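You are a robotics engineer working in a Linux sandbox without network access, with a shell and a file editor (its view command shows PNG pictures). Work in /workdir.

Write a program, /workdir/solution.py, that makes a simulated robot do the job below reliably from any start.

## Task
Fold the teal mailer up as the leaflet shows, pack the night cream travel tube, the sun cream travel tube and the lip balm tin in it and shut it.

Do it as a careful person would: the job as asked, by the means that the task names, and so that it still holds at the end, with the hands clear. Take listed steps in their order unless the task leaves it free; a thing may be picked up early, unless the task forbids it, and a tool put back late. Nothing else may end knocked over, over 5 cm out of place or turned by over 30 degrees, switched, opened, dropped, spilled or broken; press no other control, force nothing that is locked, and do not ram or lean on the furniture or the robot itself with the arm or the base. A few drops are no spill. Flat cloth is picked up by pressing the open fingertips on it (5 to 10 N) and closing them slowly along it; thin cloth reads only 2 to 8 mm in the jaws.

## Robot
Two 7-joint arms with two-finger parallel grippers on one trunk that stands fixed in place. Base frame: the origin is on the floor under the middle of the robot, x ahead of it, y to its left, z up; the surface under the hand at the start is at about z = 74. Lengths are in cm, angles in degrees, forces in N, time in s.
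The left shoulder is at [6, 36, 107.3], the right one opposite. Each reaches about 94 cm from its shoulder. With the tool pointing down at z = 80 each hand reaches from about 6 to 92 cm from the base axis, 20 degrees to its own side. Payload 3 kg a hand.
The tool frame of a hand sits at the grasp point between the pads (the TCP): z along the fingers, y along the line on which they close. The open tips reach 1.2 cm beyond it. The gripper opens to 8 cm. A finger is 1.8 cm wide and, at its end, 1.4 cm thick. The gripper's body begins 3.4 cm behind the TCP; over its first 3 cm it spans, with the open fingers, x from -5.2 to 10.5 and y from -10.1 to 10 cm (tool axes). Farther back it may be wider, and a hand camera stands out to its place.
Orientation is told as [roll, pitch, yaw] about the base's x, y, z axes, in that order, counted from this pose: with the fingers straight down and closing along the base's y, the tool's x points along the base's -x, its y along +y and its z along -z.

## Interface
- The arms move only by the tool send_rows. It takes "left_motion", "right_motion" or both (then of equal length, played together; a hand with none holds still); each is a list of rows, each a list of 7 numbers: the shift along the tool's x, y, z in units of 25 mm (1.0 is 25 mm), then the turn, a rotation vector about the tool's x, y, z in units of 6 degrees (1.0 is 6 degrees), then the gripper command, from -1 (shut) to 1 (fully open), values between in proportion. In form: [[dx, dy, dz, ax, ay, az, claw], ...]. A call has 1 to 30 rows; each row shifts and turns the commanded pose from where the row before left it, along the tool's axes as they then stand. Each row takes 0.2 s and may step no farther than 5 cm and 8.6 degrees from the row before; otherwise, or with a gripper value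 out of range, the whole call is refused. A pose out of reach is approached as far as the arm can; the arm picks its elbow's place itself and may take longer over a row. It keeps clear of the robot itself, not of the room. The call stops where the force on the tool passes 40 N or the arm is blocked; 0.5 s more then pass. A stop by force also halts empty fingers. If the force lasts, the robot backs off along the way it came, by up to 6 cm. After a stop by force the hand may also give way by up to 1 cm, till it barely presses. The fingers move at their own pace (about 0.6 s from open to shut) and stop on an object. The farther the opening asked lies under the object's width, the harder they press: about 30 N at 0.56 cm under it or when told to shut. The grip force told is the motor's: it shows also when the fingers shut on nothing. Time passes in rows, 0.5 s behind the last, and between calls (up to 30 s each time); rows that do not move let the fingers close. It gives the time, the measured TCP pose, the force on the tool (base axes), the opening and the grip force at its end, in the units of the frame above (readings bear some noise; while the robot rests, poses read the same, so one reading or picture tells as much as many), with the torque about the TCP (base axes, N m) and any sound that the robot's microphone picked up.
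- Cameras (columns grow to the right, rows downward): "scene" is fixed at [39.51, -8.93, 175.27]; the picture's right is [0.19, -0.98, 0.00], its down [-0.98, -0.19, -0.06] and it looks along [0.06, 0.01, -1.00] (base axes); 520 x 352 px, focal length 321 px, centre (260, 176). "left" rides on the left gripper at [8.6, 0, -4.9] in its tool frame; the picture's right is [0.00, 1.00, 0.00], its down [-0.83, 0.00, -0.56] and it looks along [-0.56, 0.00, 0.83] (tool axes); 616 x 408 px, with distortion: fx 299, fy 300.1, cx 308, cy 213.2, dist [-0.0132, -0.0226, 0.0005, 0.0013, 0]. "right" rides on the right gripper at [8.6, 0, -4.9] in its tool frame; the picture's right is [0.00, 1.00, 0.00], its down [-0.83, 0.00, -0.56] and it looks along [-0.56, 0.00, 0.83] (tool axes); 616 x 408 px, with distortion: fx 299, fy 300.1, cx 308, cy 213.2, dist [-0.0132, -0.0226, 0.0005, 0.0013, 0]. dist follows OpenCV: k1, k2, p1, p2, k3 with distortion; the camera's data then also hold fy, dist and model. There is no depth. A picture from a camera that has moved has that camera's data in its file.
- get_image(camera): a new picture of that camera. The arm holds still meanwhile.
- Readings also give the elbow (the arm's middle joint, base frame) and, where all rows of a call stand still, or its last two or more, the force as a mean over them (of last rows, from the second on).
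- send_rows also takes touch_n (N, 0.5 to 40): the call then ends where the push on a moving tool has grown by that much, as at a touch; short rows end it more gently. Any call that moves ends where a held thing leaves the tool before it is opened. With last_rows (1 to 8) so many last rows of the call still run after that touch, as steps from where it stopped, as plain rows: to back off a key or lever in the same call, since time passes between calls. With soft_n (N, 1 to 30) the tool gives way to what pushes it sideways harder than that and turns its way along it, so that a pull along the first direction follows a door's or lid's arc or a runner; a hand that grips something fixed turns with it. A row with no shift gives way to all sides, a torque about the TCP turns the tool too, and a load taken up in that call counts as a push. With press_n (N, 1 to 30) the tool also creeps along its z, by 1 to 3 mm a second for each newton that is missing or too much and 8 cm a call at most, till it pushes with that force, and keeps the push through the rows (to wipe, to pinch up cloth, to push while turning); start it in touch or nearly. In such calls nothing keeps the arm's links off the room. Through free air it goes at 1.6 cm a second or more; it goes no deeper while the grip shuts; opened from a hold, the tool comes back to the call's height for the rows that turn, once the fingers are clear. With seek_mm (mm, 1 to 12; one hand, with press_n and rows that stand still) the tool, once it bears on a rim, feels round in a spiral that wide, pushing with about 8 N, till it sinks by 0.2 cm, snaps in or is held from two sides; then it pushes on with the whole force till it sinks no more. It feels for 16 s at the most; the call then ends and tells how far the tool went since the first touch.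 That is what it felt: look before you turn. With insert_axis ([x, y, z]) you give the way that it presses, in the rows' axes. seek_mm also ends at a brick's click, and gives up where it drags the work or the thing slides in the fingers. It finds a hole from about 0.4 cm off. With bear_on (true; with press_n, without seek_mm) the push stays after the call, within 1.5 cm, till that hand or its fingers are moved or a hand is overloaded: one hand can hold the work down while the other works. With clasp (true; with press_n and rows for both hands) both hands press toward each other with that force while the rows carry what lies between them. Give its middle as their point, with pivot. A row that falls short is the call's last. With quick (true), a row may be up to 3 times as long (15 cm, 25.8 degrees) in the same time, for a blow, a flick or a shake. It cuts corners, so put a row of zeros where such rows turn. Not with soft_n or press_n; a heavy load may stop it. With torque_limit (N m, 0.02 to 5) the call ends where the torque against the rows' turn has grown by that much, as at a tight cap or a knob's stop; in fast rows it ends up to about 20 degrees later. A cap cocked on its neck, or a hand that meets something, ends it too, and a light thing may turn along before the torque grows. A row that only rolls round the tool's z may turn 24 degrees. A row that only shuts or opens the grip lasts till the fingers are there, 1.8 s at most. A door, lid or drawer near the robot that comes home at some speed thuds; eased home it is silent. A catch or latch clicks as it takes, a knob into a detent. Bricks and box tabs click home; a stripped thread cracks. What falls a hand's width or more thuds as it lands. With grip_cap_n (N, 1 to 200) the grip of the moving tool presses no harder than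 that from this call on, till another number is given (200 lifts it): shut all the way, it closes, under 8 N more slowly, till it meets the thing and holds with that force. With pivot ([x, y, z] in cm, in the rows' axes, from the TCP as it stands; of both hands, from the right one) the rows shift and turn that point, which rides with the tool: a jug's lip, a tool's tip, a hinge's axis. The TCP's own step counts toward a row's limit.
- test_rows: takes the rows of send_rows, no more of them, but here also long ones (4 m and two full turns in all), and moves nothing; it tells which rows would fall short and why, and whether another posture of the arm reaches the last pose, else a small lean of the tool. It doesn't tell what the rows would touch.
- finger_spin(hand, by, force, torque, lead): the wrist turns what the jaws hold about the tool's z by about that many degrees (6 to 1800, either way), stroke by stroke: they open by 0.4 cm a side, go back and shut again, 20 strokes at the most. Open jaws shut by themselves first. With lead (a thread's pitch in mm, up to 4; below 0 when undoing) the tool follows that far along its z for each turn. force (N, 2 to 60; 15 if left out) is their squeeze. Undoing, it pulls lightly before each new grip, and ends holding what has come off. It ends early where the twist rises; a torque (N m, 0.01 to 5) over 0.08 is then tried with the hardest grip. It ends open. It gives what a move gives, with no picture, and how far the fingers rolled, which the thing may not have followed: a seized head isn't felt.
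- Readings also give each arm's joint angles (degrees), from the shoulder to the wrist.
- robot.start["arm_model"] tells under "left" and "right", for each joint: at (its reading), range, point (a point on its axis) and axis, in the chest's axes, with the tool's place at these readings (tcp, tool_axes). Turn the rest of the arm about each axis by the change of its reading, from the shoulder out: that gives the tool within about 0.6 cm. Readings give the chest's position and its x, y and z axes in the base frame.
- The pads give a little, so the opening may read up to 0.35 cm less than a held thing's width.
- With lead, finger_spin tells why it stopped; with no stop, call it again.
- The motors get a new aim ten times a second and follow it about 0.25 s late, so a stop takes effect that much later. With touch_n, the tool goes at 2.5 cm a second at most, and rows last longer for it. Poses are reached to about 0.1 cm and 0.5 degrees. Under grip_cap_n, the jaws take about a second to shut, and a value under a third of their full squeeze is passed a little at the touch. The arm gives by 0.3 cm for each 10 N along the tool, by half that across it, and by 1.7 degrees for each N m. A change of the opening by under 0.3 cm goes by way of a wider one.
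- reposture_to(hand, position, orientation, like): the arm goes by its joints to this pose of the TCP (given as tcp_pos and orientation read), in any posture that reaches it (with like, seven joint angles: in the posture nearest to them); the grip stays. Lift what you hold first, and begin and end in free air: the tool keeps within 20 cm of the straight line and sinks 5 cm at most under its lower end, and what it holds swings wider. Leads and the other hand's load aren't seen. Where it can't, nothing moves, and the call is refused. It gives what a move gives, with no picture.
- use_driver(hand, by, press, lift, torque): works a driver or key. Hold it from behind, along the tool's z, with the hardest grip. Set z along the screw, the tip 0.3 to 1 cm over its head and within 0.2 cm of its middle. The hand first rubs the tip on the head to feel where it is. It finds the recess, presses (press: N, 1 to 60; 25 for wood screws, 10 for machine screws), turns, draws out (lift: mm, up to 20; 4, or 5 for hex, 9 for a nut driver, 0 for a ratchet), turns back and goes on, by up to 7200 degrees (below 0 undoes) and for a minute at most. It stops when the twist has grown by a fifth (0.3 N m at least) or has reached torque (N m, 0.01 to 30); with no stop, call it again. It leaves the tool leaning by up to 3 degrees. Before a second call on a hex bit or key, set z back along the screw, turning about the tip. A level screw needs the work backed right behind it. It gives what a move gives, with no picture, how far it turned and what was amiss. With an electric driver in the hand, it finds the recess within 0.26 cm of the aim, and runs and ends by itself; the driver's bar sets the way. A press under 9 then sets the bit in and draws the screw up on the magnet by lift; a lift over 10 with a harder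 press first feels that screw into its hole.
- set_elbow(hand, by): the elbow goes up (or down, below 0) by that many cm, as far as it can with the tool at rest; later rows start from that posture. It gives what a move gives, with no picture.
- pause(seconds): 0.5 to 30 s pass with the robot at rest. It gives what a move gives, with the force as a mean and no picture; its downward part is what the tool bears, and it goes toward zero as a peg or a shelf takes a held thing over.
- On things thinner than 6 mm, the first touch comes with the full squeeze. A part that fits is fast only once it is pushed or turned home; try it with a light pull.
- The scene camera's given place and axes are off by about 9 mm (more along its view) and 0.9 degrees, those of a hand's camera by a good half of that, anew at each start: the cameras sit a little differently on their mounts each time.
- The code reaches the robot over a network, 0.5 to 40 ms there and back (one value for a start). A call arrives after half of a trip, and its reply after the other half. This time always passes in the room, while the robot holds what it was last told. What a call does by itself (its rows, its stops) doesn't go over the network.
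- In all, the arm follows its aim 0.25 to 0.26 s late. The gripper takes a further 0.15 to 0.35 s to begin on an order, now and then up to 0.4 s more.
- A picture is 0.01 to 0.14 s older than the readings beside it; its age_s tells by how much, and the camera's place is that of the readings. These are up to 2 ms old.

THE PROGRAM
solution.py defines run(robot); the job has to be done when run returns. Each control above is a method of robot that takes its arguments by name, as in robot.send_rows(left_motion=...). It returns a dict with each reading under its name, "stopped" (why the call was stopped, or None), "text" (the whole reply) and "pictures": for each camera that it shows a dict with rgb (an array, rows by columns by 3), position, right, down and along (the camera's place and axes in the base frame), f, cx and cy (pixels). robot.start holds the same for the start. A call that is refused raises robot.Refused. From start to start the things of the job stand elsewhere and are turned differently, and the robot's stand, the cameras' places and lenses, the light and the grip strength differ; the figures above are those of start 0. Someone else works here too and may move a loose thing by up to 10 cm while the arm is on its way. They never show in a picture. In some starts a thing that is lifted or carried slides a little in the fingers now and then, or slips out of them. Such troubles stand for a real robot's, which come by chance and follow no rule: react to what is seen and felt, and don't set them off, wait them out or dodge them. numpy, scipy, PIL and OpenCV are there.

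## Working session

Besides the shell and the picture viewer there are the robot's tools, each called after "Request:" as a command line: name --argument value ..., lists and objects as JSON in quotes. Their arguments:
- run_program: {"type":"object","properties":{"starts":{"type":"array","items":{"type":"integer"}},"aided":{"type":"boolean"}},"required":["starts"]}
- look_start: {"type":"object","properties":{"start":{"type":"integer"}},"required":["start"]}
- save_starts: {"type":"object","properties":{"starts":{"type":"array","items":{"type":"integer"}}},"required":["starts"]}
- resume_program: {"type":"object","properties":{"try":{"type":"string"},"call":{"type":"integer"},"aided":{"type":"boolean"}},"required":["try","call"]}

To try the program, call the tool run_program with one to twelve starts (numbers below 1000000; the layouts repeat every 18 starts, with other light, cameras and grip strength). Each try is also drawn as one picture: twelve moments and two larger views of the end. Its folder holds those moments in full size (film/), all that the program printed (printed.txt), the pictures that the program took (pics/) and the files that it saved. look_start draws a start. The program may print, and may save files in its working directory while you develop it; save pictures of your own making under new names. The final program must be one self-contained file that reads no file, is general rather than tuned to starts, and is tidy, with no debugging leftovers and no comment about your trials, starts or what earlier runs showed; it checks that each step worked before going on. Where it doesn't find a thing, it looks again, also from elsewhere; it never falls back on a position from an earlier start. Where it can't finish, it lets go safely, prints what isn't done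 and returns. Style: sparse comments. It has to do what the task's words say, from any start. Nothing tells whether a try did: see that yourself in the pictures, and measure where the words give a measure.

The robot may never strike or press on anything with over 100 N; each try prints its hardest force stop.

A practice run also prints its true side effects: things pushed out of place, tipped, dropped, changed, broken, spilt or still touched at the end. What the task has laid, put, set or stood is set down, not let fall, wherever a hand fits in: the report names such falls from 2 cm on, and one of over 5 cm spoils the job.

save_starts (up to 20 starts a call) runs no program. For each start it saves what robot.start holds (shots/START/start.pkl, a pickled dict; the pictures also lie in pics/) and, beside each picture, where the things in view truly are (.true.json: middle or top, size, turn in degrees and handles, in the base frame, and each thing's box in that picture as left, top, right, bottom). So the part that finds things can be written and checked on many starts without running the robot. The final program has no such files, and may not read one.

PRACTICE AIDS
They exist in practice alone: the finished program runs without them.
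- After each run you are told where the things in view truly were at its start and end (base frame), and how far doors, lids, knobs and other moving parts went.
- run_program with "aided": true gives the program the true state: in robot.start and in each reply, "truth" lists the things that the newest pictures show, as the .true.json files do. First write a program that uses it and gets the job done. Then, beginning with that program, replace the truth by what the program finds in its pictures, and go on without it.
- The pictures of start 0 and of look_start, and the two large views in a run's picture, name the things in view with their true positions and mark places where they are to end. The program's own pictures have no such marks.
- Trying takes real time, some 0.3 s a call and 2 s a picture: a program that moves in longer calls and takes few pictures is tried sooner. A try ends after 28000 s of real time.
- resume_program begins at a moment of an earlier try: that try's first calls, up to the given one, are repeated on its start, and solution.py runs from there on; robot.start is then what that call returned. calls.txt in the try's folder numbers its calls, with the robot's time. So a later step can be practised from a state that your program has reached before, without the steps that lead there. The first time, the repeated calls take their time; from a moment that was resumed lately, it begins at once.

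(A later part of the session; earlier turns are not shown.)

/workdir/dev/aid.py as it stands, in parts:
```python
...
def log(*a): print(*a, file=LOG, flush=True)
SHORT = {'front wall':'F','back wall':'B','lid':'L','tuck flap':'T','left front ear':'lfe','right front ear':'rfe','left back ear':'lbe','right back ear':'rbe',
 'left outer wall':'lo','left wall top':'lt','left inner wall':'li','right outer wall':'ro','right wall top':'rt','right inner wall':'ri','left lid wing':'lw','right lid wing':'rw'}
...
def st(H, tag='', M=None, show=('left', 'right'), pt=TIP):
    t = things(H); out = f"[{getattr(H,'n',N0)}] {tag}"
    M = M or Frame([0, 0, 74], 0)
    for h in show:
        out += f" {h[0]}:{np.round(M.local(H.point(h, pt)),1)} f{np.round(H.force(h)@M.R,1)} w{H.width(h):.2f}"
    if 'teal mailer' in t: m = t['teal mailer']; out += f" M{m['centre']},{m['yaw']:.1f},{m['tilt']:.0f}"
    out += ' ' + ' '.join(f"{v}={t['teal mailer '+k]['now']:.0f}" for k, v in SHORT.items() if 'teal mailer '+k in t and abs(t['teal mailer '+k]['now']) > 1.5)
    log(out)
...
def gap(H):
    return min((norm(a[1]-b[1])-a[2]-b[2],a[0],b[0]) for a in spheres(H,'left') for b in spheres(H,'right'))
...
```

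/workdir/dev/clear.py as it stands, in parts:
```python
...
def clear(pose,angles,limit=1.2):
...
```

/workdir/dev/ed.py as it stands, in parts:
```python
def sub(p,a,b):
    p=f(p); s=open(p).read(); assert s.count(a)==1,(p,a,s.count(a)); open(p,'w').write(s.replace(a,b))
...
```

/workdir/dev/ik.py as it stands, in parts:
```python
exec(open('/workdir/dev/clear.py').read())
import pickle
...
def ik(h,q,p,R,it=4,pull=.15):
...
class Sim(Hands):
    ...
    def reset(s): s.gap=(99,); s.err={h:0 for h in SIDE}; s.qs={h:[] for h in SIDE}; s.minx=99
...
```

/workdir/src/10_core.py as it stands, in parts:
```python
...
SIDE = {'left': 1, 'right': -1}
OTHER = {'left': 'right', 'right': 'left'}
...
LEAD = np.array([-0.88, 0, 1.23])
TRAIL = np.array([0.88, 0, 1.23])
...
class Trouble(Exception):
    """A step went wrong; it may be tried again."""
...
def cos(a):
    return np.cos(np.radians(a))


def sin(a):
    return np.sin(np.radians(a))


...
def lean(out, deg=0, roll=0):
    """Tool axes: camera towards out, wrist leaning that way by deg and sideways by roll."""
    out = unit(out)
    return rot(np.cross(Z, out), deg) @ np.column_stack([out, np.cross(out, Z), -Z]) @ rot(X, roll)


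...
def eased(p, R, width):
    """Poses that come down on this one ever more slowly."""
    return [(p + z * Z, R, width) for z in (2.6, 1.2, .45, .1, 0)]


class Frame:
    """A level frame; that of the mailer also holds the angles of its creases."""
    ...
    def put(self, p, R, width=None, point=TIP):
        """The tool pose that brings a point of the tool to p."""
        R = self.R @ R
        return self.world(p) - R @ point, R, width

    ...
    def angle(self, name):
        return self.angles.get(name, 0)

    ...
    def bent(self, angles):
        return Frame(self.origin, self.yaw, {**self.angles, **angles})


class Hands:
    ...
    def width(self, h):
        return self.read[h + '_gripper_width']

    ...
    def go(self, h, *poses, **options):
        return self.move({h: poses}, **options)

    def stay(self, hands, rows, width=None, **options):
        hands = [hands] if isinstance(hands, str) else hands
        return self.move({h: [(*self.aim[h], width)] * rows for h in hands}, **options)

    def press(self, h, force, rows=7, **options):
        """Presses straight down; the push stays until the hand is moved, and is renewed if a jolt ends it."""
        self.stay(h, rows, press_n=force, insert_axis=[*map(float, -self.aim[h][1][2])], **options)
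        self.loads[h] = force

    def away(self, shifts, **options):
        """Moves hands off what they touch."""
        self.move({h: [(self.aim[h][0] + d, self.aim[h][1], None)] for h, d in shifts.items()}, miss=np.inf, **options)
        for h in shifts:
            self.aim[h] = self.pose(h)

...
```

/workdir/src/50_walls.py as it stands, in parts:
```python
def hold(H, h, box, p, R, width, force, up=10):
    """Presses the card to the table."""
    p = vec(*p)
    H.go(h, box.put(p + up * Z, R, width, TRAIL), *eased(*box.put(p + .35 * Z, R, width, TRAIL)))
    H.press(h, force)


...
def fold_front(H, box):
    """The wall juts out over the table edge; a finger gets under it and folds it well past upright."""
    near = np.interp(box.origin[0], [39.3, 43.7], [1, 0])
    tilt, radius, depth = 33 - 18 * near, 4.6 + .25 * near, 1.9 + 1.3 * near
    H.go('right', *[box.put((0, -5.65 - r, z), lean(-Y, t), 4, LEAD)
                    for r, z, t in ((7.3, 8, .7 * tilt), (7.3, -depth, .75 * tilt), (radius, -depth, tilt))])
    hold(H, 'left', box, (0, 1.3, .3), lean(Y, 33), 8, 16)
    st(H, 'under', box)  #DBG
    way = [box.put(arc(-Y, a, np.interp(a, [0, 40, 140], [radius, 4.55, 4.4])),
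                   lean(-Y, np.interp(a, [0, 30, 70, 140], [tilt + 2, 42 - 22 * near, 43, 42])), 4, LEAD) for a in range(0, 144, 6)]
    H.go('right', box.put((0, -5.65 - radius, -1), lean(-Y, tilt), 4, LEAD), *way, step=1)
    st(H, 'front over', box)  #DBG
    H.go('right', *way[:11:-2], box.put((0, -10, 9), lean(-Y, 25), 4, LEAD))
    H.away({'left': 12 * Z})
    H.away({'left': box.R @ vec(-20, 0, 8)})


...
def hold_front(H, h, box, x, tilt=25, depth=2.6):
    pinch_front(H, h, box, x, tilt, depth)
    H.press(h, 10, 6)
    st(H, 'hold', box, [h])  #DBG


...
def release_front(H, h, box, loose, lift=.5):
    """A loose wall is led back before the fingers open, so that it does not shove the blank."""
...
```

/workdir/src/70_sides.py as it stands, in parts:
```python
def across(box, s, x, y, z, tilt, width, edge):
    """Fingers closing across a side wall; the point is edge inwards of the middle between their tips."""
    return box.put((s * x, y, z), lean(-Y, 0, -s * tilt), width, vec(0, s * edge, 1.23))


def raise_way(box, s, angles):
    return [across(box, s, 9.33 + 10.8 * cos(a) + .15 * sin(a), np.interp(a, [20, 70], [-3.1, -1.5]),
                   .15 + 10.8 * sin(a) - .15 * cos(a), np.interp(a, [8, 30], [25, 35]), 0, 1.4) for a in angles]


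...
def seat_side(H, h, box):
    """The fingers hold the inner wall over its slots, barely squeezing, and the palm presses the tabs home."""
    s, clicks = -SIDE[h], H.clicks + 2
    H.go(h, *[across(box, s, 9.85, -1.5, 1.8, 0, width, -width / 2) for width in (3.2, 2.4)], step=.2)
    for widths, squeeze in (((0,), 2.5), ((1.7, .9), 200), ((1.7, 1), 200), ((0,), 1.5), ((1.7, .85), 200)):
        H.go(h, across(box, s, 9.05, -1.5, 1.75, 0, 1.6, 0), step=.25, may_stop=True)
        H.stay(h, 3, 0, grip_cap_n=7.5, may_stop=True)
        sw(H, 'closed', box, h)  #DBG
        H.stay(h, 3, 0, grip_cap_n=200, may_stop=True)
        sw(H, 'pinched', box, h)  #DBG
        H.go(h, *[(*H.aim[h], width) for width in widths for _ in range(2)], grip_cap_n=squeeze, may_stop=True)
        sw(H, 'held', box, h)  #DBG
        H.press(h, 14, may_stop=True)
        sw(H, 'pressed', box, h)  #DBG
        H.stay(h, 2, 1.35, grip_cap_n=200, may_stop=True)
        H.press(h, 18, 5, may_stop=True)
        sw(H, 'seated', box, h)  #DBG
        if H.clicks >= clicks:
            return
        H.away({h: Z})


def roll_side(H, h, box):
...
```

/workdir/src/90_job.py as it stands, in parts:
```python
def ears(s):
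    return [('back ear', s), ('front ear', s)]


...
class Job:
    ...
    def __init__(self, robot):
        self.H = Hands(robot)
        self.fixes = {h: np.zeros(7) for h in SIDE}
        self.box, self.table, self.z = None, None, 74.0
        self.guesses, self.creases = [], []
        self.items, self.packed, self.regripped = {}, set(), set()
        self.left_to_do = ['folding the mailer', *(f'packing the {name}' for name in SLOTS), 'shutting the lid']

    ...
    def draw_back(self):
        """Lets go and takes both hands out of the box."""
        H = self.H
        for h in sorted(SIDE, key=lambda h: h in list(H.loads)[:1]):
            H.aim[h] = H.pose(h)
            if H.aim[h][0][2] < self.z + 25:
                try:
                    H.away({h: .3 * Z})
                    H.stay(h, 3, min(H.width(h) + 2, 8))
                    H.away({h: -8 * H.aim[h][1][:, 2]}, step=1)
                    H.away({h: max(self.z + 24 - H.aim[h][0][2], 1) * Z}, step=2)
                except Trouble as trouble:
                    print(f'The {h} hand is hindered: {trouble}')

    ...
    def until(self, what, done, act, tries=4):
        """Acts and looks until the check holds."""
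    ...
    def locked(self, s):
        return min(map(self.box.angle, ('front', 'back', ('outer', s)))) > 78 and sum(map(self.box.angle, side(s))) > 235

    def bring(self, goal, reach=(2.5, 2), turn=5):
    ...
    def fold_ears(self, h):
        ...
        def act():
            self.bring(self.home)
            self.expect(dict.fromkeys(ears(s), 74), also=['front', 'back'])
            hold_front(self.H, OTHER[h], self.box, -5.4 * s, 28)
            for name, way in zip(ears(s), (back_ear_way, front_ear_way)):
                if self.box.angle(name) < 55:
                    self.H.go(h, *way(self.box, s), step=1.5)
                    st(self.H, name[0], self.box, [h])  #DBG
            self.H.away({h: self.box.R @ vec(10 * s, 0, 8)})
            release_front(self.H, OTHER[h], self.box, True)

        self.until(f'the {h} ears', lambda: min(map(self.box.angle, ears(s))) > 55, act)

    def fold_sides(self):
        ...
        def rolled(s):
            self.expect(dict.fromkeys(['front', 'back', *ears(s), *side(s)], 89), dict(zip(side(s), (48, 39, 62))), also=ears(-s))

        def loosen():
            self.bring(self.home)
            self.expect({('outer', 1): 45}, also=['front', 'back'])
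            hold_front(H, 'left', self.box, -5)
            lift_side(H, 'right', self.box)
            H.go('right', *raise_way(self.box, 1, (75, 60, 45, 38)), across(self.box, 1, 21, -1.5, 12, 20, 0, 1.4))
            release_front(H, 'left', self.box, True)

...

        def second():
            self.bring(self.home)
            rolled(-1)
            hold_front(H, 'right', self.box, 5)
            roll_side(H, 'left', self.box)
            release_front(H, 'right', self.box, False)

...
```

View /workdir/runs/065_start26/film.png

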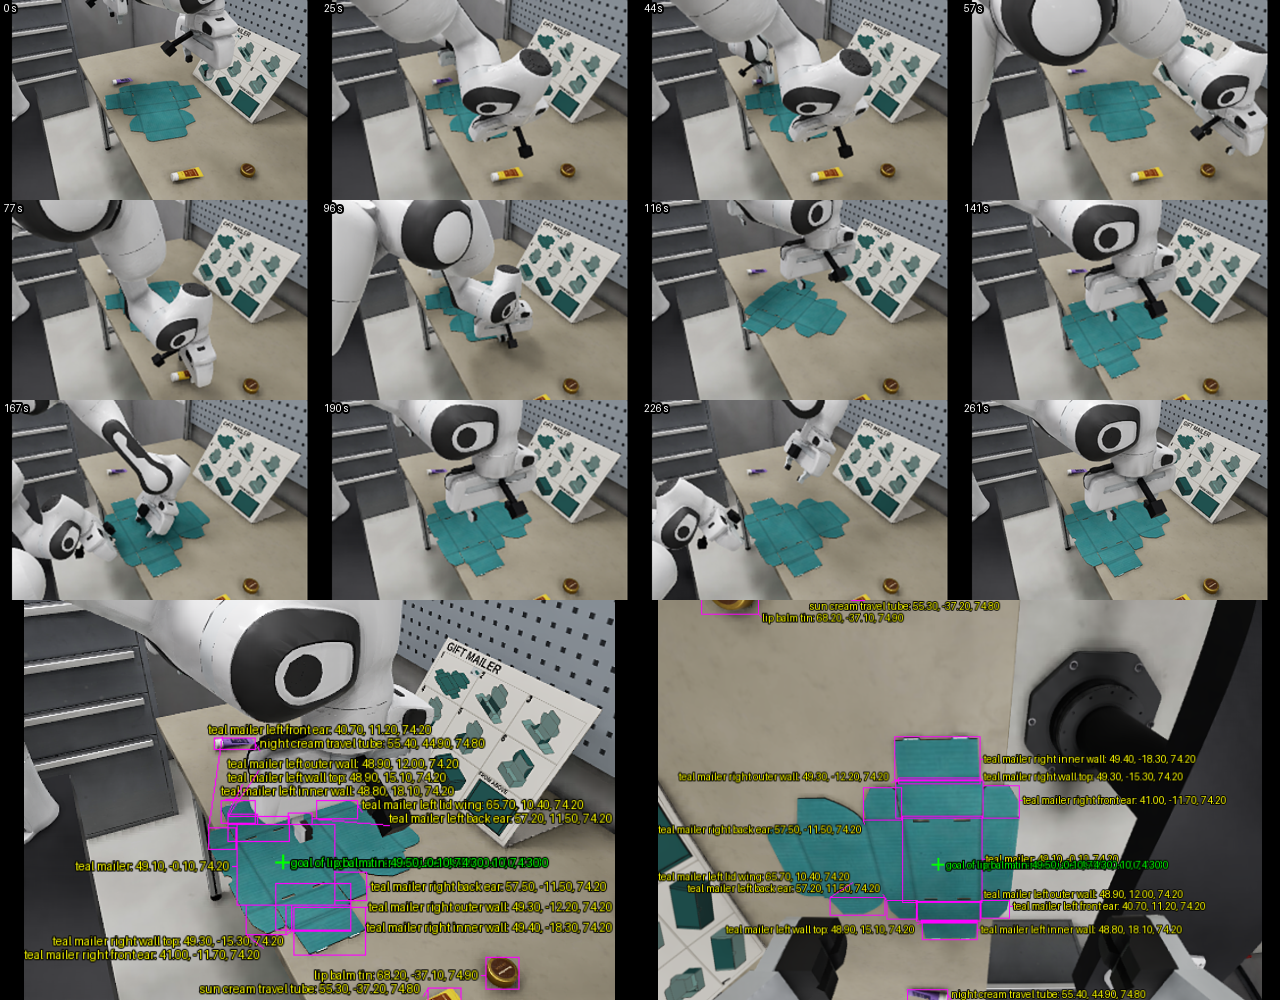

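```bash
cd /workdir && cat dev/clear.py | head -20; cat > /tmp/s1.py <<'E'
exec(open('/workdir/dev/ik.py').read())
def sw(*a): pass
for bx in (54,56,52):
  for x,tilt in ((5,25),(5.5,30),(5.5,33),(6,30)):
    H=Sim(); H.clicks=0; box=Frame((bx,0,74),-90,{'front':90})
    H.width=lambda h:.3
    H.go('right',box.put((x,-5.65,10),lean(X,tilt),0),box.put((x,-5.65,3),lean(X,tilt),0))
    s=-1;h='left'
    H.go(h,*raise_way(box,s,(16,24,32,45,60,75,90,100)))
    over = [across(box, s, 9.2 + r * cos(a) + .2 * sin(a), -1.5, 5.95 + r * sin(a) - .2 * cos(a), tilt, w, w / 2 + 1.4) for a, r, tilt, w in ((105, 4.7, 35, 0), (120, 4.6, 32, 2), (135, 4.6, 28, 4), (150, 4.6, 22, 4))]
    over.append(across(box, s, 10, -1.5, 5.6, 17, 4, -2))
    over+=[across(box, s, x, -1.5, z, tilt, 4, -2) for x, z, tilt in ((9.7, 4.6, 12), (9.6, 3.6, 6), (9.8, 1.8, 0))]
    g=[]
    for p in over: H.reset(); H.go(h,p); g.append(H.gap[0])
    print(bx,x,tilt,np.array(g),H.q['left'].round(),H.q['right'].round())
E
python3 /tmp/s1.py
```

```text
import glob
for f in sorted(glob.glob('/workdir/src/*.py')): exec(open(f).read())
np.set_printoptions(precision=1, suppress=True, linewidth=200)
def _box(x0,x1,y0,y1,z0,z1,d=.3):
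    g=np.stack(np.meshgrid(*[np.linspace(a,b,int(abs(b-a)/d)+2) for a,b in((x0,x1),(y0,y1),(z0,z1))]),-1).reshape(-1,3)
    return g[np.isclose(g,[x0,y0,z0]).any(1)|np.isclose(g,[x1,y1,z1]).any(1)]
def hand_parts(w):
    P={'body':_box(-3.2,3.2,-10.2,10.2,-10,-3.4),'blk':_box(-5.2,-3.2,-1.75,1.75,-9,-4.3),'cam':_box(7,10.5,-2,2,-8,-3.9),'wrist':_box(-4.5,4.5,-4.5,4.5,-20,-10,.6)}
    for s in(1,-1):
        f=_box(-.9,.9,0,1,-3.4,1.23,.15); f[:,1]=s*(w/2+f[:,1]*np.interp(f[:,2],[-3.4,-.8,1.23],[2.6,1.5,1.4])); P['f%+d'%s]=f
    return P
def clear(pose,angles,limit=1.2):
    p,R,w=pose; out=[]; pl=folded(angles)
    for hn,pts in hand_parts(w).items():
        W=pts@R.T+p
        if W[:,2].min()<limit: out.append((W[:,2].min(),hn,'table'))
        for n,(Rr,t) in pl.items():
            q=(W-t)@Rr; poly=np.array(PANELS[n][3],np.float32); m=(abs(q[:,2]-.15)<limit+.15)&(q[:,:2]>poly.min(0)-limit).all(1)&(q[:,:2]<poly.max(0)+limit).all(1)
            if not m.any(): continue
            q=q[m]; d=np.array([cv2.pointPolygonTest(poly,(float(a),float(b)),True) for a,b in q[:,:2]])
54 5 25 [ 7.5  6.1  4.2  1.4 -0.6 -2.  -2.7 -2.5] [ 49.  33. -16. 126.  21.  24.  16.] [  28.   28.    9.  132.   69.   17. -121.]
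54 5.5 30 [ 8.3  7.6  5.8  3.2  1.6  0.5 -0.   0.2] [ 49.  33. -16. 126.  21.  24.  16.] [  28.   27.    7.  131.   80.   22. -132.]
54 5.5 33 [9.  8.6 6.9 4.4 2.9 1.9 1.4 1.6] [ 49.  33. -16. 126.  21.  24.  16.] [  28.   27.    6.  131.   85.   25. -137.]
54 6 30 [8.7 8.  6.3 3.7 2.1 1.  0.5 0.6] [ 49.  33. -16. 126.  21.  24.  16.] [  27.   27.    7.  132.   80.   22. -133.]
56 5 25 [ 7.9  6.4  4.6  1.7 -0.2 -1.7 -2.6 -2.6] [ 48.  34. -16. 122.  21.  26.  16.] [  26.   29.    9.  129.   65.   18. -118.]
56 5.5 30 [ 8.6  7.8  6.   3.4  1.7  0.5 -0.2 -0.1] [ 48.  34. -16. 122.  21.  26.  16.] [  26.   29.    7.  129.   76.   22. -129.]
56 5.5 33 [9.2 8.8 7.1 4.6 3.  1.8 1.2 1.3] [ 48.  34. -16. 122.  21.  26.  16.] [  26.   29.    6.  129.   80.   25. -135.]
56 6 30 [8.9 8.2 6.5 3.9 2.2 1.  0.3 0.4] [ 48.  34. -16. 122.  21.  26.  16.] [  26.   29.    7.  129.   76.   23. -130.]
52 5 25 [ 7.1  5.8  3.9  1.  -0.9 -2.2 -2.7 -2.4] [ 51.  31. -16. 129.  22.  22.  17.] [  30.   26.    9.  134.   74.   16. -124.]
52 5.5 30 [8.1 7.4 5.6 3.1 1.5 0.5 0.2 0.5] [ 51.  31. -16. 129.  22.  22.  17.] [  30.   26.    6.  134.   84.   21. -135.]
52 5.5 33 [8.8 8.6 6.8 4.3 2.9 1.9 1.7 1.9] [ 51.  31. -16. 129.  22.  22.  17.] [  30.   26.    5.  134.   89.   25. -140.]
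52 6 30 [8.5 7.9 6.1 3.5 2.  1.  0.6 0.9] [ 51.  31. -16. 129.  22.  22.  17.] [  30.   26.    6.  134.   84.   22. -136.]
```

```bash
cd /workdir && cat > /tmp/s2.py <<'E'
exec(open('/workdir/dev/clear.py').read())
A={'front':90,'back':90,('front ear',1):90,('back ear',1):90,('outer',1):90,('top',1):90,('inner',1):90}
box=Frame((0,0,0),0)
for x,tilt,d in((5,25,2.6),(5.4,28,2.6),(5.4,30,2.6),(5.4,30,2.4),(5.2,30,2.3),(5.7,30,2.4),(5.4,32,2.2)):
  for w in (.3,5):
    print(x,tilt,d,w,clear(box.put((x,-5.65-(w>1)*1.05,5.6-d),lean(X,tilt),w),A))
E
python3 /tmp/s2.py | cut -c1-260
```

```text
5 25 2.6 0.3 f+1/front:-2.7 f-1/front:-2.7 body/top+1:0.3 body/outer+1:0.3 body/front:0.6 body/inner+1:0.6 body/front ear+1:0.7 body/back ear+1:0.7 body/lid:1.0 body/wing+1:1.0 body/back:1.1 f-1/inner+1:1.2
5 25 2.6 5 body/top+1:0.3 body/outer+1:0.3 body/front:0.6 body/inner+1:0.6 body/front ear+1:0.7 body/back ear+1:0.8 f-1/inner+1:1.2
5.4 28 2.6 0.3 f+1/front:-2.7 f-1/front:-2.7 body/top+1:0.3 body/outer+1:0.4 f-1/inner+1:0.6 body/front:0.6 f-1/top+1:0.7 body/inner+1:0.7 body/front ear+1:0.8 f+1/top+1:0.8 f+1/inner+1:0.8 body/back ear+1:0.8 body/lid:1.0 body/wing+1:1.0 f-1/front ear+1:1.0 f
5.4 28 2.6 5 body/top+1:0.3 body/outer+1:0.4 f-1/inner+1:0.6 body/front:0.6 f-1/top+1:0.7 body/inner+1:0.7 body/front ear+1:0.8 body/back ear+1:0.8 f-1/front ear+1:1.0
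5.4 30 2.6 0.3 f+1/front:-2.7 f-1/front:-2.7 body/top+1:0.3 body/outer+1:0.3 f-1/inner+1:0.5 f-1/top+1:0.5 body/front:0.6 body/inner+1:0.7 f+1/top+1:0.7 body/front ear+1:0.7 f+1/inner+1:0.7 body/back ear+1:0.7 f-1/front ear+1:0.9 f+1/front ear+1:0.9 body/lid:1
5.4 30 2.6 5 body/top+1:0.3 body/outer+1:0.3 f-1/inner+1:0.5 f-1/top+1:0.5 body/front:0.6 body/inner+1:0.7 body/front ear+1:0.7 body/back ear+1:0.7 f-1/front ear+1:0.9 f-1/outer+1:1.1
5.4 30 2.4 0.3 f+1/front:-2.7 f-1/front:-2.7 body/top+1:0.4 body/outer+1:0.5 f-1/inner+1:0.6 f-1/top+1:0.6 f+1/top+1:0.7 f+1/inner+1:0.8 body/front:0.8 body/inner+1:0.8 body/front ear+1:0.9 body/back ear+1:0.9 body/lid:1.0 body/wing+1:1.0 f-1/front ear+1:1.0 f
5.4 30 2.4 5 body/top+1:0.4 body/outer+1:0.5 f-1/inner+1:0.6 f-1/top+1:0.6 body/front:0.8 body/inner+1:0.8 body/front ear+1:0.9 body/back ear+1:0.9 f-1/front ear+1:1.0 f-1/outer+1:1.2
5.2 30 2.3 0.3 f+1/front:-2.7 f-1/front:-2.7 body/top+1:0.4 body/outer+1:0.5 body/front:0.7 f-1/inner+1:0.8 body/inner+1:0.8 body/front ear+1:0.8 f-1/top+1:0.8 body/back ear+1:0.9 f+1/top+1:0.9 f+1/inner+1:0.9 body/lid:1.0 body/wing+1:1.0 body/back:1.2
5.2 30 2.3 5 body/top+1:0.4 body/outer+1:0.5 body/front:0.7 f-1/inner+1:0.8 body/inner+1:0.8 body/front ear+1:0.8 f-1/top+1:0.8 body/back ear+1:0.9
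5.7 30 2.4 0.3 f+1/front:-2.7 f-1/front:-2.7 f-1/inner+1:0.3 f-1/top+1:0.4 f+1/top+1:0.5 body/top+1:0.6 f+1/inner+1:0.6 body/outer+1:0.6 f-1/front ear+1:0.7 f+1/front ear+1:0.7 f+1/outer+1:0.9 f-1/outer+1:0.9 body/front:0.9 body/wing+1:1.0 body/lid:1.0 body/in
5.7 30 2.4 5 f-1/inner+1:0.3 f-1/top+1:0.4 body/top+1:0.6 body/outer+1:0.6 f-1/front ear+1:0.8 f-1/outer+1:0.9 body/front:0.9 body/inner+1:1.0 body/front ear+1:1.0 body/back ear+1:1.1
5.4 32 2.2 0.3 f+1/front:-2.7 f-1/front:-2.7 body/top+1:0.5 f-1/inner+1:0.5 body/outer+1:0.6 f-1/top+1:0.6 f+1/top+1:0.7 f+1/inner+1:0.7 body/front:0.9 body/inner+1:0.9 body/lid:1.0 body/wing+1:1.0 body/front ear+1:1.0 f-1/front ear+1:1.0 f+1/front ear+1:1.0 b
5.4 32 2.2 5 body/top+1:0.5 f-1/inner+1:0.5 body/outer+1:0.6 f-1/top+1:0.6 body/front:0.9 body/inner+1:0.9 body/front ear+1:1.0 f-1/front ear+1:1.0 body/back ear+1:1.0 f-1/outer+1:1.1
```

```bash
cd /workdir && cat dev/ed.py; cat > /tmp/e.py <<'E'
exec(open('/workdir/dev/ed.py').read())
sub('10','''    def press(self, h, force, rows=7, **options):
        """Presses straight down; the push stays until the hand is moved, and is renewed if a jolt ends it."""
        self.stay(h, rows, press_n=force, insert_axis=[*map(float, -self.aim[h][1][2])], **options)
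        self.loads[h] = force
''','''    def press(self, h, force, rows=7, may_stop=False):
        """Presses straight down; the push stays until the hand is moved, and is renewed if a jolt ends it."""
        for last in (False, False, True):
            if self.stay(h, rows, press_n=force, insert_axis=(-self.aim[h][1][2]).tolist(), may_stop=may_stop or not last):
                break
        self.loads[h] = force
''')
sub('50','''*eased(*box.put(p + .35 * Z, R, width, TRAIL)))
''','''*eased(*box.put(p + .3 * Z, R, width, TRAIL)))
    H.go(h, box.put(p - .08 * Z, R, width, TRAIL), step=.05, may_stop=True)
''')
sub('50','''    H.go('right', box.put((0, -5.65 - radius, -1), lean(-Y, tilt), 4, LEAD), *way, step=1)
''','''    H.go('right', box.put((0, -5.65 - radius, -1), lean(-Y, tilt), 4, LEAD), *way[:5], step=.25)
    st(H, 'front begun', box)  #DBG
    H.go('right', *way[5:], step=1)
''')
sub('70','''for width in (3.2, 2.4)], step=.2)''','''for width in (3.2, 2.4)], step=.2, may_stop=True)''')
sub('70','''        sw(H, 'pinched', box, h)  #DBG
''','''        sw(H, 'pinched', box, h)  #DBG
        if H.width(h) < .15:
            raise Trouble('the side wall is not between the fingers')
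''')
sub('90','''                    H.away({h: -8 * H.aim[h][1][:, 2]}, step=1)
''','''                    H.away({h: Z})
                    H.away({h: -8 * H.aim[h][1][:, 2]}, step=1)
''')
sub('90','''self.items, self.packed, self.regripped = {}, set(), set()''','''self.items, self.packed, self.regripped, self.lifted = {}, set(), set(), set()''')
sub('90','''            release_front(self.H, OTHER[h], self.box, True)

        self.until(f'the {h} ears', lambda: min(map(self.box.angle, ears(s))) > 55, act)
''','''            release_front(self.H, OTHER[h], self.box, not self.locked(1))

        self.until(f'the {h} ears', lambda: min(map(self.box.angle, ears(s))) > 55, act)

    def free_side(self, h):
        """Ears that have sprung back keep a side down, so they are folded anew if it did not rise."""
        s = -SIDE[h]
        if s in self.lifted and self.box.angle(('outer', s)) < 24:
            self.box = self.box.bent(dict.fromkeys(ears(s), 45))
            self.fold_ears(h)
        self.lifted.add(s)
''')
sub('90','''        def loosen():
''','''        def loosen():
            self.free_side('right')
''')
sub('90','''        def second():
            self.bring(self.home)
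            rolled(-1)
            hold_front(H, 'right', self.box, 5)
''','''        def second():
            self.free_side('left')
            self.bring(self.home)
            rolled(-1)
            hold_front(H, 'right', self.box, 5.3, 30, 2.4)
''')
E
python3 /tmp/e.py && dev/b && python3 dev/mock.py 2>&1 | tail -3
```

```text
def sub(p,a,b):
    p=f(p); s=open(p).read(); assert s.count(a)==1,(p,a,s.count(a)); open(p,'w').write(s.replace(a,b))
def span(p,a,b,new):
    p=f(p); s=open(p).read(); i=s.index(a); j=s.index(b,i) if b else len(s); open(p,'w').write(s[:i]+new+s[j:])
def f(p):
    import glob
    return glob.glob(f'/workdir/src/{p}*.py')[0] if '/' not in p else p
the left wing 30
the right wing 27
the lid 36
```

Request:
run_program --starts '[26,22,20,31,32,33,34,35,23,25]' --aided true

```text
start 26: the program ran to its end; ended at 859 s after 438 calls; force stops 2, the hardest at 49 N; side effects: none; picture: runs/066_start26/film.png
truly, at the start (base frame, cm): teal mailer middle [62.6, 17.6, 74.1], turned 166.0 degrees; night cream travel tube middle [54.4, 35.0, 74.8], turned -84.0 degrees; teal mailer inside top [62.5, 17.2, 74.3], turned 166.0 degrees; sun cream travel tube middle [53.5, -25.0, 74.8], turned -98.0 degrees; lip balm tin middle [71.3, -32.4, 74.9], turned -176.0 degrees; teal mailer right front ear middle [53.5, 28.4, 74.1], turned to -0.0 degrees (shut 90.0, open 0.0); teal mailer front wall middle [64.6, 25.7, 74.1], turned to 0.0 degrees (shut 90.0, open 0.0); teal mailer right outer wall middle [50.9, 20.5, 74.1], turned to -0.0 degrees (shut 90.0, open 0.0); teal mailer tuck flap middle [56.7, -6.2, 74.1], turned to -0.0 degrees (shut 90.0, open 0.0); teal mailer right wall top middle [47.9, 21.3, 74.1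], turned to 0.0 degrees (shut 90.0, open 0.0); teal mailer right inner wall middle [44.9, 22.0, 74.1], turned to 0.0 degrees (shut 90.0, open 0.0); teal mailer left lid wing middle [68.4, -1.1, 74.1], turned to 0.0 degrees (shut 90.0, open 0.0); teal mailer lid middle [58.6, 1.5, 74.1], turned to -0.0 degrees (shut 90.0, open 0.0); teal mailer right back ear middle [49.5, 12.4, 74.1], turned to 0.0 degrees (shut 90.0, open 0.0); teal mailer left front ear middle [75.7, 22.9, 74.1], turned to -0.0 degrees (shut 90.0, open 0.0); teal mailer right lid wing middle [48.6, 3.8, 74.1], turned to 0.0 degrees (shut 90.0, open 0.0)
truly, at the end (base frame, cm): teal mailer left wall top middle [54.1, 9.6, 79.7], turned to 90.0 degrees (shut 90.0, open 0.0); teal mailer right wall top middle [54.9, -8.4, 79.7], turned to 89.9 degrees (shut 90.0, open 0.0); teal mailer left outer wall middle [54.1, 9.9, 76.9], turned to 89.5 degrees (shut 90.0, open 0.0); teal mailer right outer wall middle [54.9, -8.8, 76.9], turned to 89.5 degrees (shut 90.0, open 0.0); teal mailer left lid wing middle [54.1, 8.6, 77.5], turned to 94.8 degrees (shut 90.0, open 0.0); teal mailer right lid wing middle [54.9, -7.4, 77.5], turned to 95.1 degrees (shut 90.0, open 0.0); teal mailer left inner wall middle [54.1, 9.2, 76.9], turned to 89.2 degrees (shut 90.0, open 0.0); teal mailer right inner wall middle [54.9, -8.0, 77.0], turned to 89.4 degrees (shut 90.0, open 0.0); teal mailer lid middle [54.5, 0.6, 79.5], turned to 90.4 degrees (shut 90.0, open 0.0); teal mailer front wall middle [48.8, 0.3, 76.9], turned to 89.0 degrees (shut 90.0, open 0.0); teal mailer back wall middle [60.1, 0.9, 76.9], turned to 91.4 degrees (shut 90.0, open 0.0)
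truly, parts that move: teal mailer right front ear turns from 90 (shut) to 0 (open) degrees: -0 at the start, -0 to 151.5 on the way, 89.5 at the end; teal mailer front wall turns from 90 (shut) to 0 (open) degrees: 0 at the start, -0.1 to 131.3 on the way, 89 at the end; teal mailer right outer wall turns from 90 (shut) to 0 (open) degrees: -0 at the start, -0 to 90.5 on the way, 89.5 at the end; teal mailer tuck flap turns from 90 (shut) to 0 (open) degrees: -0 at the start, -0.1 to 118.4 on the way, 89.2 at the end; teal mailer right wall top turns from 90 (shut) to 0 (open) degrees: 0 at the start, 0 to 99.1 on the way, 89.9 at the end; teal mailer right inner wall turns from 90 (shut) to 0 (open) degrees: 0 at the start, 0 to 98.9 on the way, 89.4 at the end; teal mailer left lid wing turns from 90 (shut) to 0 (open) degrees: 0 at the start, -0.1 to 172 on the way, 94.8 at the end; teal mailer lid turns from 90 (shut) to 0 (open) degrees: -0 at the start, -1.6 to 90.4 on the way, 90.4 at the end
Trouble with the left side wall: stopped in row 11 (left hand): the force on the tool passed its limit at 45 N (the readings are from after the stop); the commanded pose is now the measured one
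Trouble with the left side wall: stopped in row 12 (left hand): the force on the tool passed its limit at 49 N (the readings are from after the stop); the commanded pose is now the measured one
The mailer is folded, packed and shut.

start 22: the program ran to its end; ended at 752 s after 378 calls; force stops 0; side effects: none; picture: runs/066_start22/film.png
truly, at the start (base frame, cm): teal mailer middle [62.6, 11.5, 74.1], turned -155.0 degrees; night cream travel tube middle [62.4, 37.7, 74.8], turned -51.0 degrees; teal mailer inside top [62.8, 11.1, 74.3], turned -155.0 degrees; sun cream travel tube middle [48.6, -18.4, 74.8], turned -77.0 degrees; lip balm tin middle [60.3, -28.6, 74.9], turned -171.0 degrees; teal mailer right front ear middle [48.7, 14.2, 74.1], turned to -0.0 degrees (shut 90.0, open 0.0); teal mailer front wall middle [59.1, 19.1, 74.1], turned to 0.0 degrees (shut 90.0, open 0.0); teal mailer right lid wing middle [60.5, -8.0, 74.1], turned to 0.0 degrees (shut 90.0, open 0.0); teal mailer right outer wall middle [51.7, 6.4, 74.1], turned to -0.0 degrees (shut 90.0, open 0.0); teal mailer tuck flap middle [73.0, -10.7, 74.1], turned to -0.0 degrees (shut 90.0, open 0.0); teal mailer right wall top middle [48.9, 5.1, 74.1], turned to 0.0 degrees (shut 90.0, open 0.0); teal mailer right inner wall middle [46.1, 3.8, 74.1], turned to 0.0 degrees (shut 90.0, open 0.0); teal mailer lid middle [69.7, -3.6, 74.1], turned to -0.0 degrees (shut 90.0, open 0.0); teal mailer left front ear middle [69.5, 23.8, 74.1], turned to -0.0 degrees (shut 90.0, open 0.0); teal mailer right back ear middle [55.7, -0.8, 74.1], turned to 0.0 degrees (shut 90.0, open 0.0); teal mailer back wall middle [66.2, 3.9, 74.1], turned to -0.0 degrees (shut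 90.0, open 0.0)
truly, at the end (base frame, cm): teal mailer right wall top middle [54.2, -9.2, 79.7], turned to 88.3 degrees (shut 90.0, open 0.0); teal mailer left wall top middle [54.0, 8.9, 79.7], turned to 88.5 degrees (shut 90.0, open 0.0); teal mailer right outer wall middle [54.2, -9.5, 76.9], turned to 89.5 degrees (shut 90.0, open 0.0); teal mailer right lid wing middle [54.1, -8.2, 77.5], turned to 95.0 degrees (shut 90.0, open 0.0); teal mailer left outer wall middle [53.9, 9.2, 76.9], turned to 89.5 degrees (shut 90.0, open 0.0); teal mailer right inner wall middle [54.2, -8.8, 77.0], turned to 90.9 degrees (shut 90.0, open 0.0); teal mailer left lid wing middle [53.9, 7.9, 77.5], turned to 94.8 degrees (shut 90.0, open 0.0); teal mailer left inner wall middle [54.0, 8.5, 77.0], turned to 90.7 degrees (shut 90.0, open 0.0); teal mailer lid middle [54.1, -0.2, 79.5], turned to 89.8 degrees (shut 90.0, open 0.0); teal mailer front wall middle [48.4, -0.2, 76.9], turned to 89.0 degrees (shut 90.0, open 0.0); teal mailer back wall middle [59.7, -0.1, 76.9], turned to 91.4 degrees (shut 90.0, open 0.0)
truly, parts that move: teal mailer right front ear turns from 90 (shut) to 0 (open) degrees: -0 at the start, -0.1 to 154 on the way, 89.5 at the end; teal mailer front wall turns from 90 (shut) to 0 (open) degrees: 0 at the start, 0 to 134.2 on the way, 89 at the end; teal mailer right lid wing turns from 90 (shut) to 0 (open) degrees: 0 at the start, -0.7 to 172 on the way, 95 at the end; teal mailer right outer wall turns from 90 (shut) to 0 (open) degrees: -0 at the start, -0 to 90.5 on the way, 89.5 at the end; teal mailer tuck flap turns from 90 (shut) to 0 (open) degrees: -0 at the start, -0 to 117.6 on the way, 89.8 at the end; teal mailer right wall top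 turns from 90 (shut) to 0 (open) degrees: 0 at the start, 0 to 99.1 on the way, 88.3 at the end; teal mailer right inner wall turns from 90 (shut) to 0 (open) degrees: 0 at the start, 0 to 108.2 on the way, 90.9 at the end; teal mailer lid turns from 90 (shut) to 0 (open) degrees: -0 at the start, -1.3 to 89.8 on the way, 89.8 at the end
The mailer is folded, packed and shut.

start 20: the program ran to its end; ended at 656 s after 313 calls; force stops 1, the hardest at 40 N; side effects: none; picture: runs/066_start20/film.png
truly, at the start (base frame, cm): teal mailer middle [56.7, -0.3, 74.1], turned -131.0 degrees; night cream travel tube middle [56.6, 28.2, 74.8], turned -70.0 degrees; teal mailer inside top [57.0, -0.6, 74.3], turned -131.0 degrees; sun cream travel tube middle [51.0, -27.1, 74.8], turned -108.0 degrees; lip balm tin middle [76.7, -36.7, 74.9], turned 120.0 degrees; teal mailer right lid wing middle [62.6, -19.1, 74.1], turned to 0.0 degrees (shut 90.0, open 0.0); teal mailer left front ear middle [58.1, 13.7, 74.1], turned to -0.0 degrees (shut 90.0, open 0.0); teal mailer left outer wall middle [64.7, 8.8, 74.1], turned to -0.0 degrees (shut 90.0, open 0.0); teal mailer left wall top middle [66.8, 11.1, 74.1], turned to 0.0 degrees (shut 90.0, open 0.0); teal mailer left inner wall middle [68.8, 13.4, 74.1], turned to 0.0 degrees (shut 90.0, open 0.0); teal mailer right back ear middle [55.4, -14.4, 74.1], turned to 0.0 degrees (shut 90.0, open 0.0); teal mailer front wall middle [50.5, 5.2, 74.1], turned to 0.0 degrees (shut 90.0, open 0.0); teal mailer left back ear middle [70.5, 2.8, 74.1], turned to 0.0 degrees (shut 90.0, open 0.0); teal mailer tuck flap middle [75.2, -16.5, 74.1], turned to -0.0 degrees (shut 90.0, open 0.0);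 teal mailer right inner wall middle [44.7, -14.0, 74.1], turned to 0.0 degrees (shut 90.0, open 0.0); teal mailer lid middle [69.3, -11.3, 74.1], turned to -0.0 degrees (shut 90.0, open 0.0)
truly, at the end (base frame, cm): teal mailer middle [54.8, 0.0, 74.1], turned -88.0 degrees; night cream travel tube middle [55.4, 37.3, 74.8], turned -92.0 degrees; teal mailer inside top [55.2, 0.0, 74.3], turned -88.0 degrees; sun cream travel tube middle [54.9, -37.0, 74.8], turned -90.0 degrees; lip balm tin middle [76.7, -36.7, 74.9], turned 120.0 degrees; teal mailer left lid wing middle [59.6, 8.2, 85.4], turned to 92.8 degrees (shut 90.0, open 0.0); teal mailer right lid wing middle [62.1, -10.0, 85.2], turned to -0.6 degrees (shut 90.0, open 0.0); teal mailer right wall top middle [55.1, -9.0, 79.7], turned to 88.0 degrees (shut 90.0, open 0.0); teal mailer tuck flap middle [62.7, 0.2, 92.9], turned to 1.0 degrees (shut 90.0, open 0.0); teal mailer left inner wall middle [54.3, 18.2, 74.7], turned to -1.3 degrees (shut 90.0, open 0.0); teal mailer left wall top middle [54.4, 15.2, 74.4], turned to 4.0 degrees (shut 90.0, open 0.0); teal mailer right outer wall middle [55.1, -9.4, 76.9], turned to 89.5 degrees (shut 90.0, open 0.0); teal mailer right front ear middle [51.9, -9.1, 76.8], turned to 89.5 degrees (shut 90.0, open 0.0); teal mailer left front ear middle [51.4, 8.9, 76.8], turned to 89.5 degrees (shut 90.0, open 0.0); teal mailer left back ear middle [58.1, 9.3, 77.0], turned to 84.4 degrees (shut 90.0, open 0.0); teal mailer right inner wall middle [55.1, -8.7, 77.0], turned to 91.3 degrees (shut 90.0, open 0.0)
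truly, parts that move: teal mailer right lid wing turns from 90 (shut) to 0 (open) degrees: 0 at the start, -0.7 to 0.6 on the way, -0.6 at the end; teal mailer left front ear turns from 90 (shut) to 0 (open) degrees: -0 at the start, -0.2 to 165.4 on the way, 89.5 at the end; teal mailer left outer wall turns from 90 (shut) to 0 (open) degrees: -0 at the start, -0.1 to 9.2 on the way, 2.4 at the end; teal mailer left wall top turns from 90 (shut) to 0 (open) degrees: 0 at the start, -0.1 to 5 on the way, 4 at the end; teal mailer left inner wall turns from 90 (shut) to 0 (open) degrees: 0 at the start, -1.6 to 4.4 on the way, -1.3 at the end; teal mailer right back ear turns from 90 (shut) to 0 (open) degrees: 0 at the start, 0 to 91.2 on the way, 89.5 at the end; teal mailer front wall turns from 90 (shut) to 0 (open) degrees: 0 at the start, 0 to 134.3 on the way, 89.5 at the end; teal mailer left back ear turns from 90 (shut) to 0 (open) degrees: 0 at the start, 0 to 88.6 on the way, 84.4 at the end
Trouble with moving the mailer: stopped in row 2 (left hand): the force on the tool passed its limit at 40 N (the readings are from after the stop); the commanded pose is now the measured one
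Stopped: the left ears did not succeed. Not done: folding the mailer, packing the lip balm tin, packing the sun cream tube, packing the night cream tube, shutting the lid.

start 31: the program ran to its end; ended at 838 s after 441 calls; force stops 1, the hardest at 40 N; side effects: none; picture: runs/066_start31/film.png
truly, at the start (base frame, cm): teal mailer middle [62.6, 5.1, 74.1], turned -13.0 degrees; night cream travel tube middle [51.4, 37.2, 74.8], turned -84.0 degrees; teal mailer inside top [62.6, 5.5, 74.3], turned -13.0 degrees; sun cream travel tube middle [50.7, -17.5, 74.8], turned -82.0 degrees; lip balm tin middle [67.4, -21.0, 74.9], turned -5.0 degrees; teal mailer front wall middle [60.7, -3.1, 74.1], turned to 0.0 degrees (shut 90.0, open 0.0); teal mailer left front ear middle [49.5, -0.4, 74.1], turned to -0.0 degrees (shut 90.0, open 0.0); teal mailer left lid wing middle [56.4, 23.7, 74.1], turned to 0.0 degrees (shut 90.0, open 0.0); teal mailer tuck flap middle [68.0, 29.0, 74.1], turned to -0.0 degrees (shut 90.0, open 0.0); teal mailer lid middle [66.3, 21.3, 74.1], turned to -0.0 degrees (shut 90.0, open 0.0); teal mailer right front ear middle [71.9, -5.6, 74.1], turned to -0.0 degrees (shut 90.0, open 0.0); teal mailer left back ear middle [53.2, 15.7, 74.1], turned to 0.0 degrees (shut 90.0, open 0.0); teal mailer back wall middle [64.4, 13.3, 74.1], turned to -0.0 degrees (shut 90.0, open 0.0); teal mailer right lid wing middle [76.3, 19.1, 74.1], turned to 0.0 degrees (shut 90.0, open 0.0); teal mailer left outer wall middle [50.8, 7.8, 74.1], turned to -0.0 degrees (shut 90.0, open 0.0); teal mailer left wall top middle [47.8, 8.5, 74.1], turned to 0.0 degrees (shut 90.0, open 0.0)
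truly, at the end (base frame, cm): teal mailer right wall top middle [53.8, -9.2, 79.7], turned to 86.9 degrees (shut 90.0, open 0.0); teal mailer left wall top middle [53.4, 8.8, 79.7], turned to 89.4 degrees (shut 90.0, open 0.0); teal mailer right outer wall middle [53.8, -9.6, 76.9], turned to 89.5 degrees (shut 90.0, open 0.0); teal mailer right lid wing middle [53.7, -8.2, 77.5], turned to 95.1 degrees (shut 90.0, open 0.0); teal mailer right inner wall middle [53.8, -8.8, 77.0], turned to 92.3 degrees (shut 90.0, open 0.0); teal mailer left outer wall middle [53.3, 9.2, 76.9], turned to 89.5 degrees (shut 90.0, open 0.0); teal mailer left lid wing middle [53.3, 7.8, 77.5], turned to 95.7 degrees (shut 90.0, open 0.0); teal mailer left inner wall middle [53.4, 8.4, 77.0], turned to 89.8 degrees (shut 90.0, open 0.0); teal mailer lid middle [53.6, -0.2, 79.5], turned to 89.7 degrees (shut 90.0, open 0.0); teal mailer front wall middle [47.9, -0.3, 76.9], turned to 89.0 degrees (shut 90.0, open 0.0); teal mailer back wall middle [59.2, -0.1, 76.9], turned to 91.4 degrees (shut 90.0, open 0.0)
truly, parts that move: teal mailer front wall turns from 90 (shut) to 0 (open) degrees: 0 at the start, -0.2 to 132.8 on the way, 89 at the end; teal mailer left front ear turns from 90 (shut) to 0 (open) degrees: -0 at the start, -0 to 155.3 on the way, 89.5 at the end; teal mailer left lid wing turns from 90 (shut) to 0 (open) degrees: 0 at the start, -4.4 to 172 on the way, 95.7 at the end; teal mailer tuck flap turns from 90 (shut) to 0 (open) degrees: -0 at the start, -0.1 to 119.3 on the way, 89.9 at the end; teal mailer lid turns from 90 (shut) to 0 (open) degrees: -0 at the start, -1.5 to 89.7 on the way, 89.7 at the end; teal mailer right front ear turns from 90 (shut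) to 0 (open) degrees: -0 at the start, -0.1 to 152.8 on the way, 89.5 at the end; teal mailer left back ear turns from 90 (shut) to 0 (open) degrees: 0 at the start, 0 to 90.1 on the way, 89.5 at the end; teal mailer back wall turns from 90 (shut) to 0 (open) degrees: -0 at the start, -0.3 to 114.3 on the way, 91.4 at the end
Trouble with moving the mailer: stopped in row 1 (left hand): the force on the tool passed its limit at 40 N (the readings are from after the stop); the commanded pose is now the measured one
Trouble with packing the lip balm tin: the lip balm tin is not in the fingers
Trouble with packing the night cream tube: stopped in row 11 (left hand): the held thing left the tool; the commanded pose is now the measured one
The mailer is folded, packed and shut.

start 32: the program ran to its end; ended at 922 s after 472 calls; force stops 0; side effects: none; picture: runs/066_start32/film.png
truly, at the start (base frame, cm): teal mailer middle [61.5, -6.7, 74.1], turned 47.0 degrees; night cream travel tube middle [70.6, 33.6, 74.8], turned -106.0 degrees; teal mailer inside top [61.2, -6.4, 74.3], turned 47.0 degrees; sun cream travel tube middle [70.1, -22.7, 74.8], turned -88.0 degrees; lip balm tin middle [62.2, -37.3, 74.9], turned -138.0 degrees; teal mailer left inner wall middle [49.1, -20.0, 74.1], turned to 0.0 degrees (shut 90.0, open 0.0); teal mailer left wall top middle [51.2, -17.8, 74.1], turned to 0.0 degrees (shut 90.0, open 0.0); teal mailer right back ear middle [63.3, 7.4, 74.1], turned to 0.0 degrees (shut 90.0, open 0.0); teal mailer right lid wing middle [56.2, 12.2, 74.1], turned to 0.0 degrees (shut 90.0, open 0.0); teal mailer left outer wall middle [53.3, -15.5, 74.1], turned to -0.0 degrees (shut 90.0, open 0.0); teal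 mailer left front ear middle [59.7, -20.7, 74.1], turned to -0.0 degrees (shut 90.0, open 0.0); teal mailer right inner wall middle [74.0, 6.6, 74.1], turned to 0.0 degrees (shut 90.0, open 0.0); teal mailer right wall top middle [71.9, 4.4, 74.1], turned to 0.0 degrees (shut 90.0, open 0.0); teal mailer right outer wall middle [69.8, 2.2, 74.1], turned to -0.0 degrees (shut 90.0, open 0.0); teal mailer left back ear middle [47.7, -9.4, 74.1], turned to 0.0 degrees (shut 90.0, open 0.0); teal mailer lid middle [49.4, 4.7, 74.1], turned to -0.0 degrees (shut 90.0, open 0.0)
truly, at the end (base frame, cm): teal mailer right wall top middle [55.5, -12.5, 79.7], turned to 83.3 degrees (shut 90.0, open 0.0); teal mailer left wall top middle [52.4, 5.3, 79.7], turned to 89.1 degrees (shut 90.0, open 0.0); teal mailer right outer wall middle [55.5, -12.8, 76.9], turned to 89.5 degrees (shut 90.0, open 0.0); teal mailer right lid wing middle [55.3, -11.5, 77.4], turned to 95.9 degrees (shut 90.0, open 0.0); teal mailer right inner wall middle [55.4, -12.1, 77.0], turned to 95.9 degrees (shut 90.0, open 0.0); teal mailer left outer wall middle [52.4, 5.6, 76.9], turned to 89.5 degrees (shut 90.0, open 0.0); teal mailer left lid wing middle [52.6, 4.3, 77.4], turned to 95.3 degrees (shut 90.0, open 0.0); teal mailer left inner wall middle [52.5, 4.9, 77.0], turned to 90.2 degrees (shut 90.0, open 0.0); teal mailer lid middle [54.0, -3.6, 79.4], turned to 90.8 degrees (shut 90.0, open 0.0); teal mailer front wall middle [48.3, -4.6, 76.9], turned to 89.0 degrees (shut 90.0, open 0.0); teal mailer tuck flap middle [48.6, -4.5, 76.8], turned to 88.7 degrees (shut 90.0, open 0.0); teal mailer back wall middle [59.5, -2.7, 76.9], turned to 91.4 degrees (shut 90.0, open 0.0)
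truly, parts that move: teal mailer left inner wall turns from 90 (shut) to 0 (open) degrees: 0 at the start, -0.4 to 108.7 on the way, 90.2 at the end; teal mailer left wall top turns from 90 (shut) to 0 (open) degrees: 0 at the start, -0.3 to 99 on the way, 89.1 at the end; teal mailer right back ear turns from 90 (shut) to 0 (open) degrees: 0 at the start, 0 to 91.3 on the way, 89.5 at the end; teal mailer right lid wing turns from 90 (shut) to 0 (open) degrees: 0 at the start, -2.2 to 172 on the way, 95.9 at the end; teal mailer left outer wall turns from 90 (shut) to 0 (open) degrees: -0 at the start, -0.1 to 90.4 on the way, 89.5 at the end; teal mailer left front ear turns from 90 (shut) to 0 (open) degrees: -0 at the start, -0 to 148.9 on the way, 89.5 at the end; teal mailer right inner wall turns from 90 (shut) to 0 (open) degrees: 0 at the start, 0 to 117.7 on the way, 95.9 at the end; teal mailer right wall top turns from 90 (shut) to 0 (open) degrees: 0 at the start, 0 to 84.9 on the way, 83.3 at the end
Trouble with the lid: a pose was out of reach
The mailer is folded, packed and shut.

start 33: the program ran to its end; ended at 747 s after 385 calls; force stops 0; side effects: none; picture: runs/066_start33/film.png
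truly, at the start (base frame, cm): teal mailer middle [57.1, -15.5, 74.1], turned 0.0 degrees; night cream travel tube middle [54.8, 29.0, 74.8], turned -119.0 degrees; teal mailer inside top [57.0, -15.1, 74.3], turned 0.0 degrees; sun cream travel tube middle [58.4, -36.7, 74.8], turned -87.0 degrees; lip balm tin middle [77.8, -37.0, 74.9], turned -126.0 degrees; teal mailer left lid wing middle [46.7, 1.2, 74.1], turned to 0.0 degrees (shut 90.0, open 0.0); teal mailer left back ear middle [45.5, -7.3, 74.1], turned to 0.0 degrees (shut 90.0, open 0.0); teal mailer front wall middle [57.1, -23.8, 74.1], turned to 0.0 degrees (shut 90.0, open 0.0); teal mailer lid middle [56.9, 1.2, 74.1], turned to -0.0 degrees (shut 90.0, open 0.0); teal mailer tuck flap middle [56.9, 9.1, 74.1], turned to -0.0 degrees (shut 90.0, open 0.0); teal mailer right front ear middle [68.6, -23.6, 74.1], turned to -0.0 degrees (shut 90.0, open 0.0); teal mailer left front ear middle [45.6, -23.8, 74.1], turned to -0.0 degrees (shut 90.0, open 0.0); teal mailer left wall top middle [41.9, -15.6, 74.1], turned to -0.0 degrees (shut 90.0, open 0.0); teal mailer back wall middle [57.0, -7.0, 74.1], turned to -0.0 degrees (shut 90.0, open 0.0); teal mailer left inner wall middle [38.8, -15.6, 74.1], turned to -0.0 degrees (shut 90.0, open 0.0); teal mailer left outer wall middle [45.0, -15.6, 74.1], turned to -0.0 degrees (shut 90.0, open 0.0)
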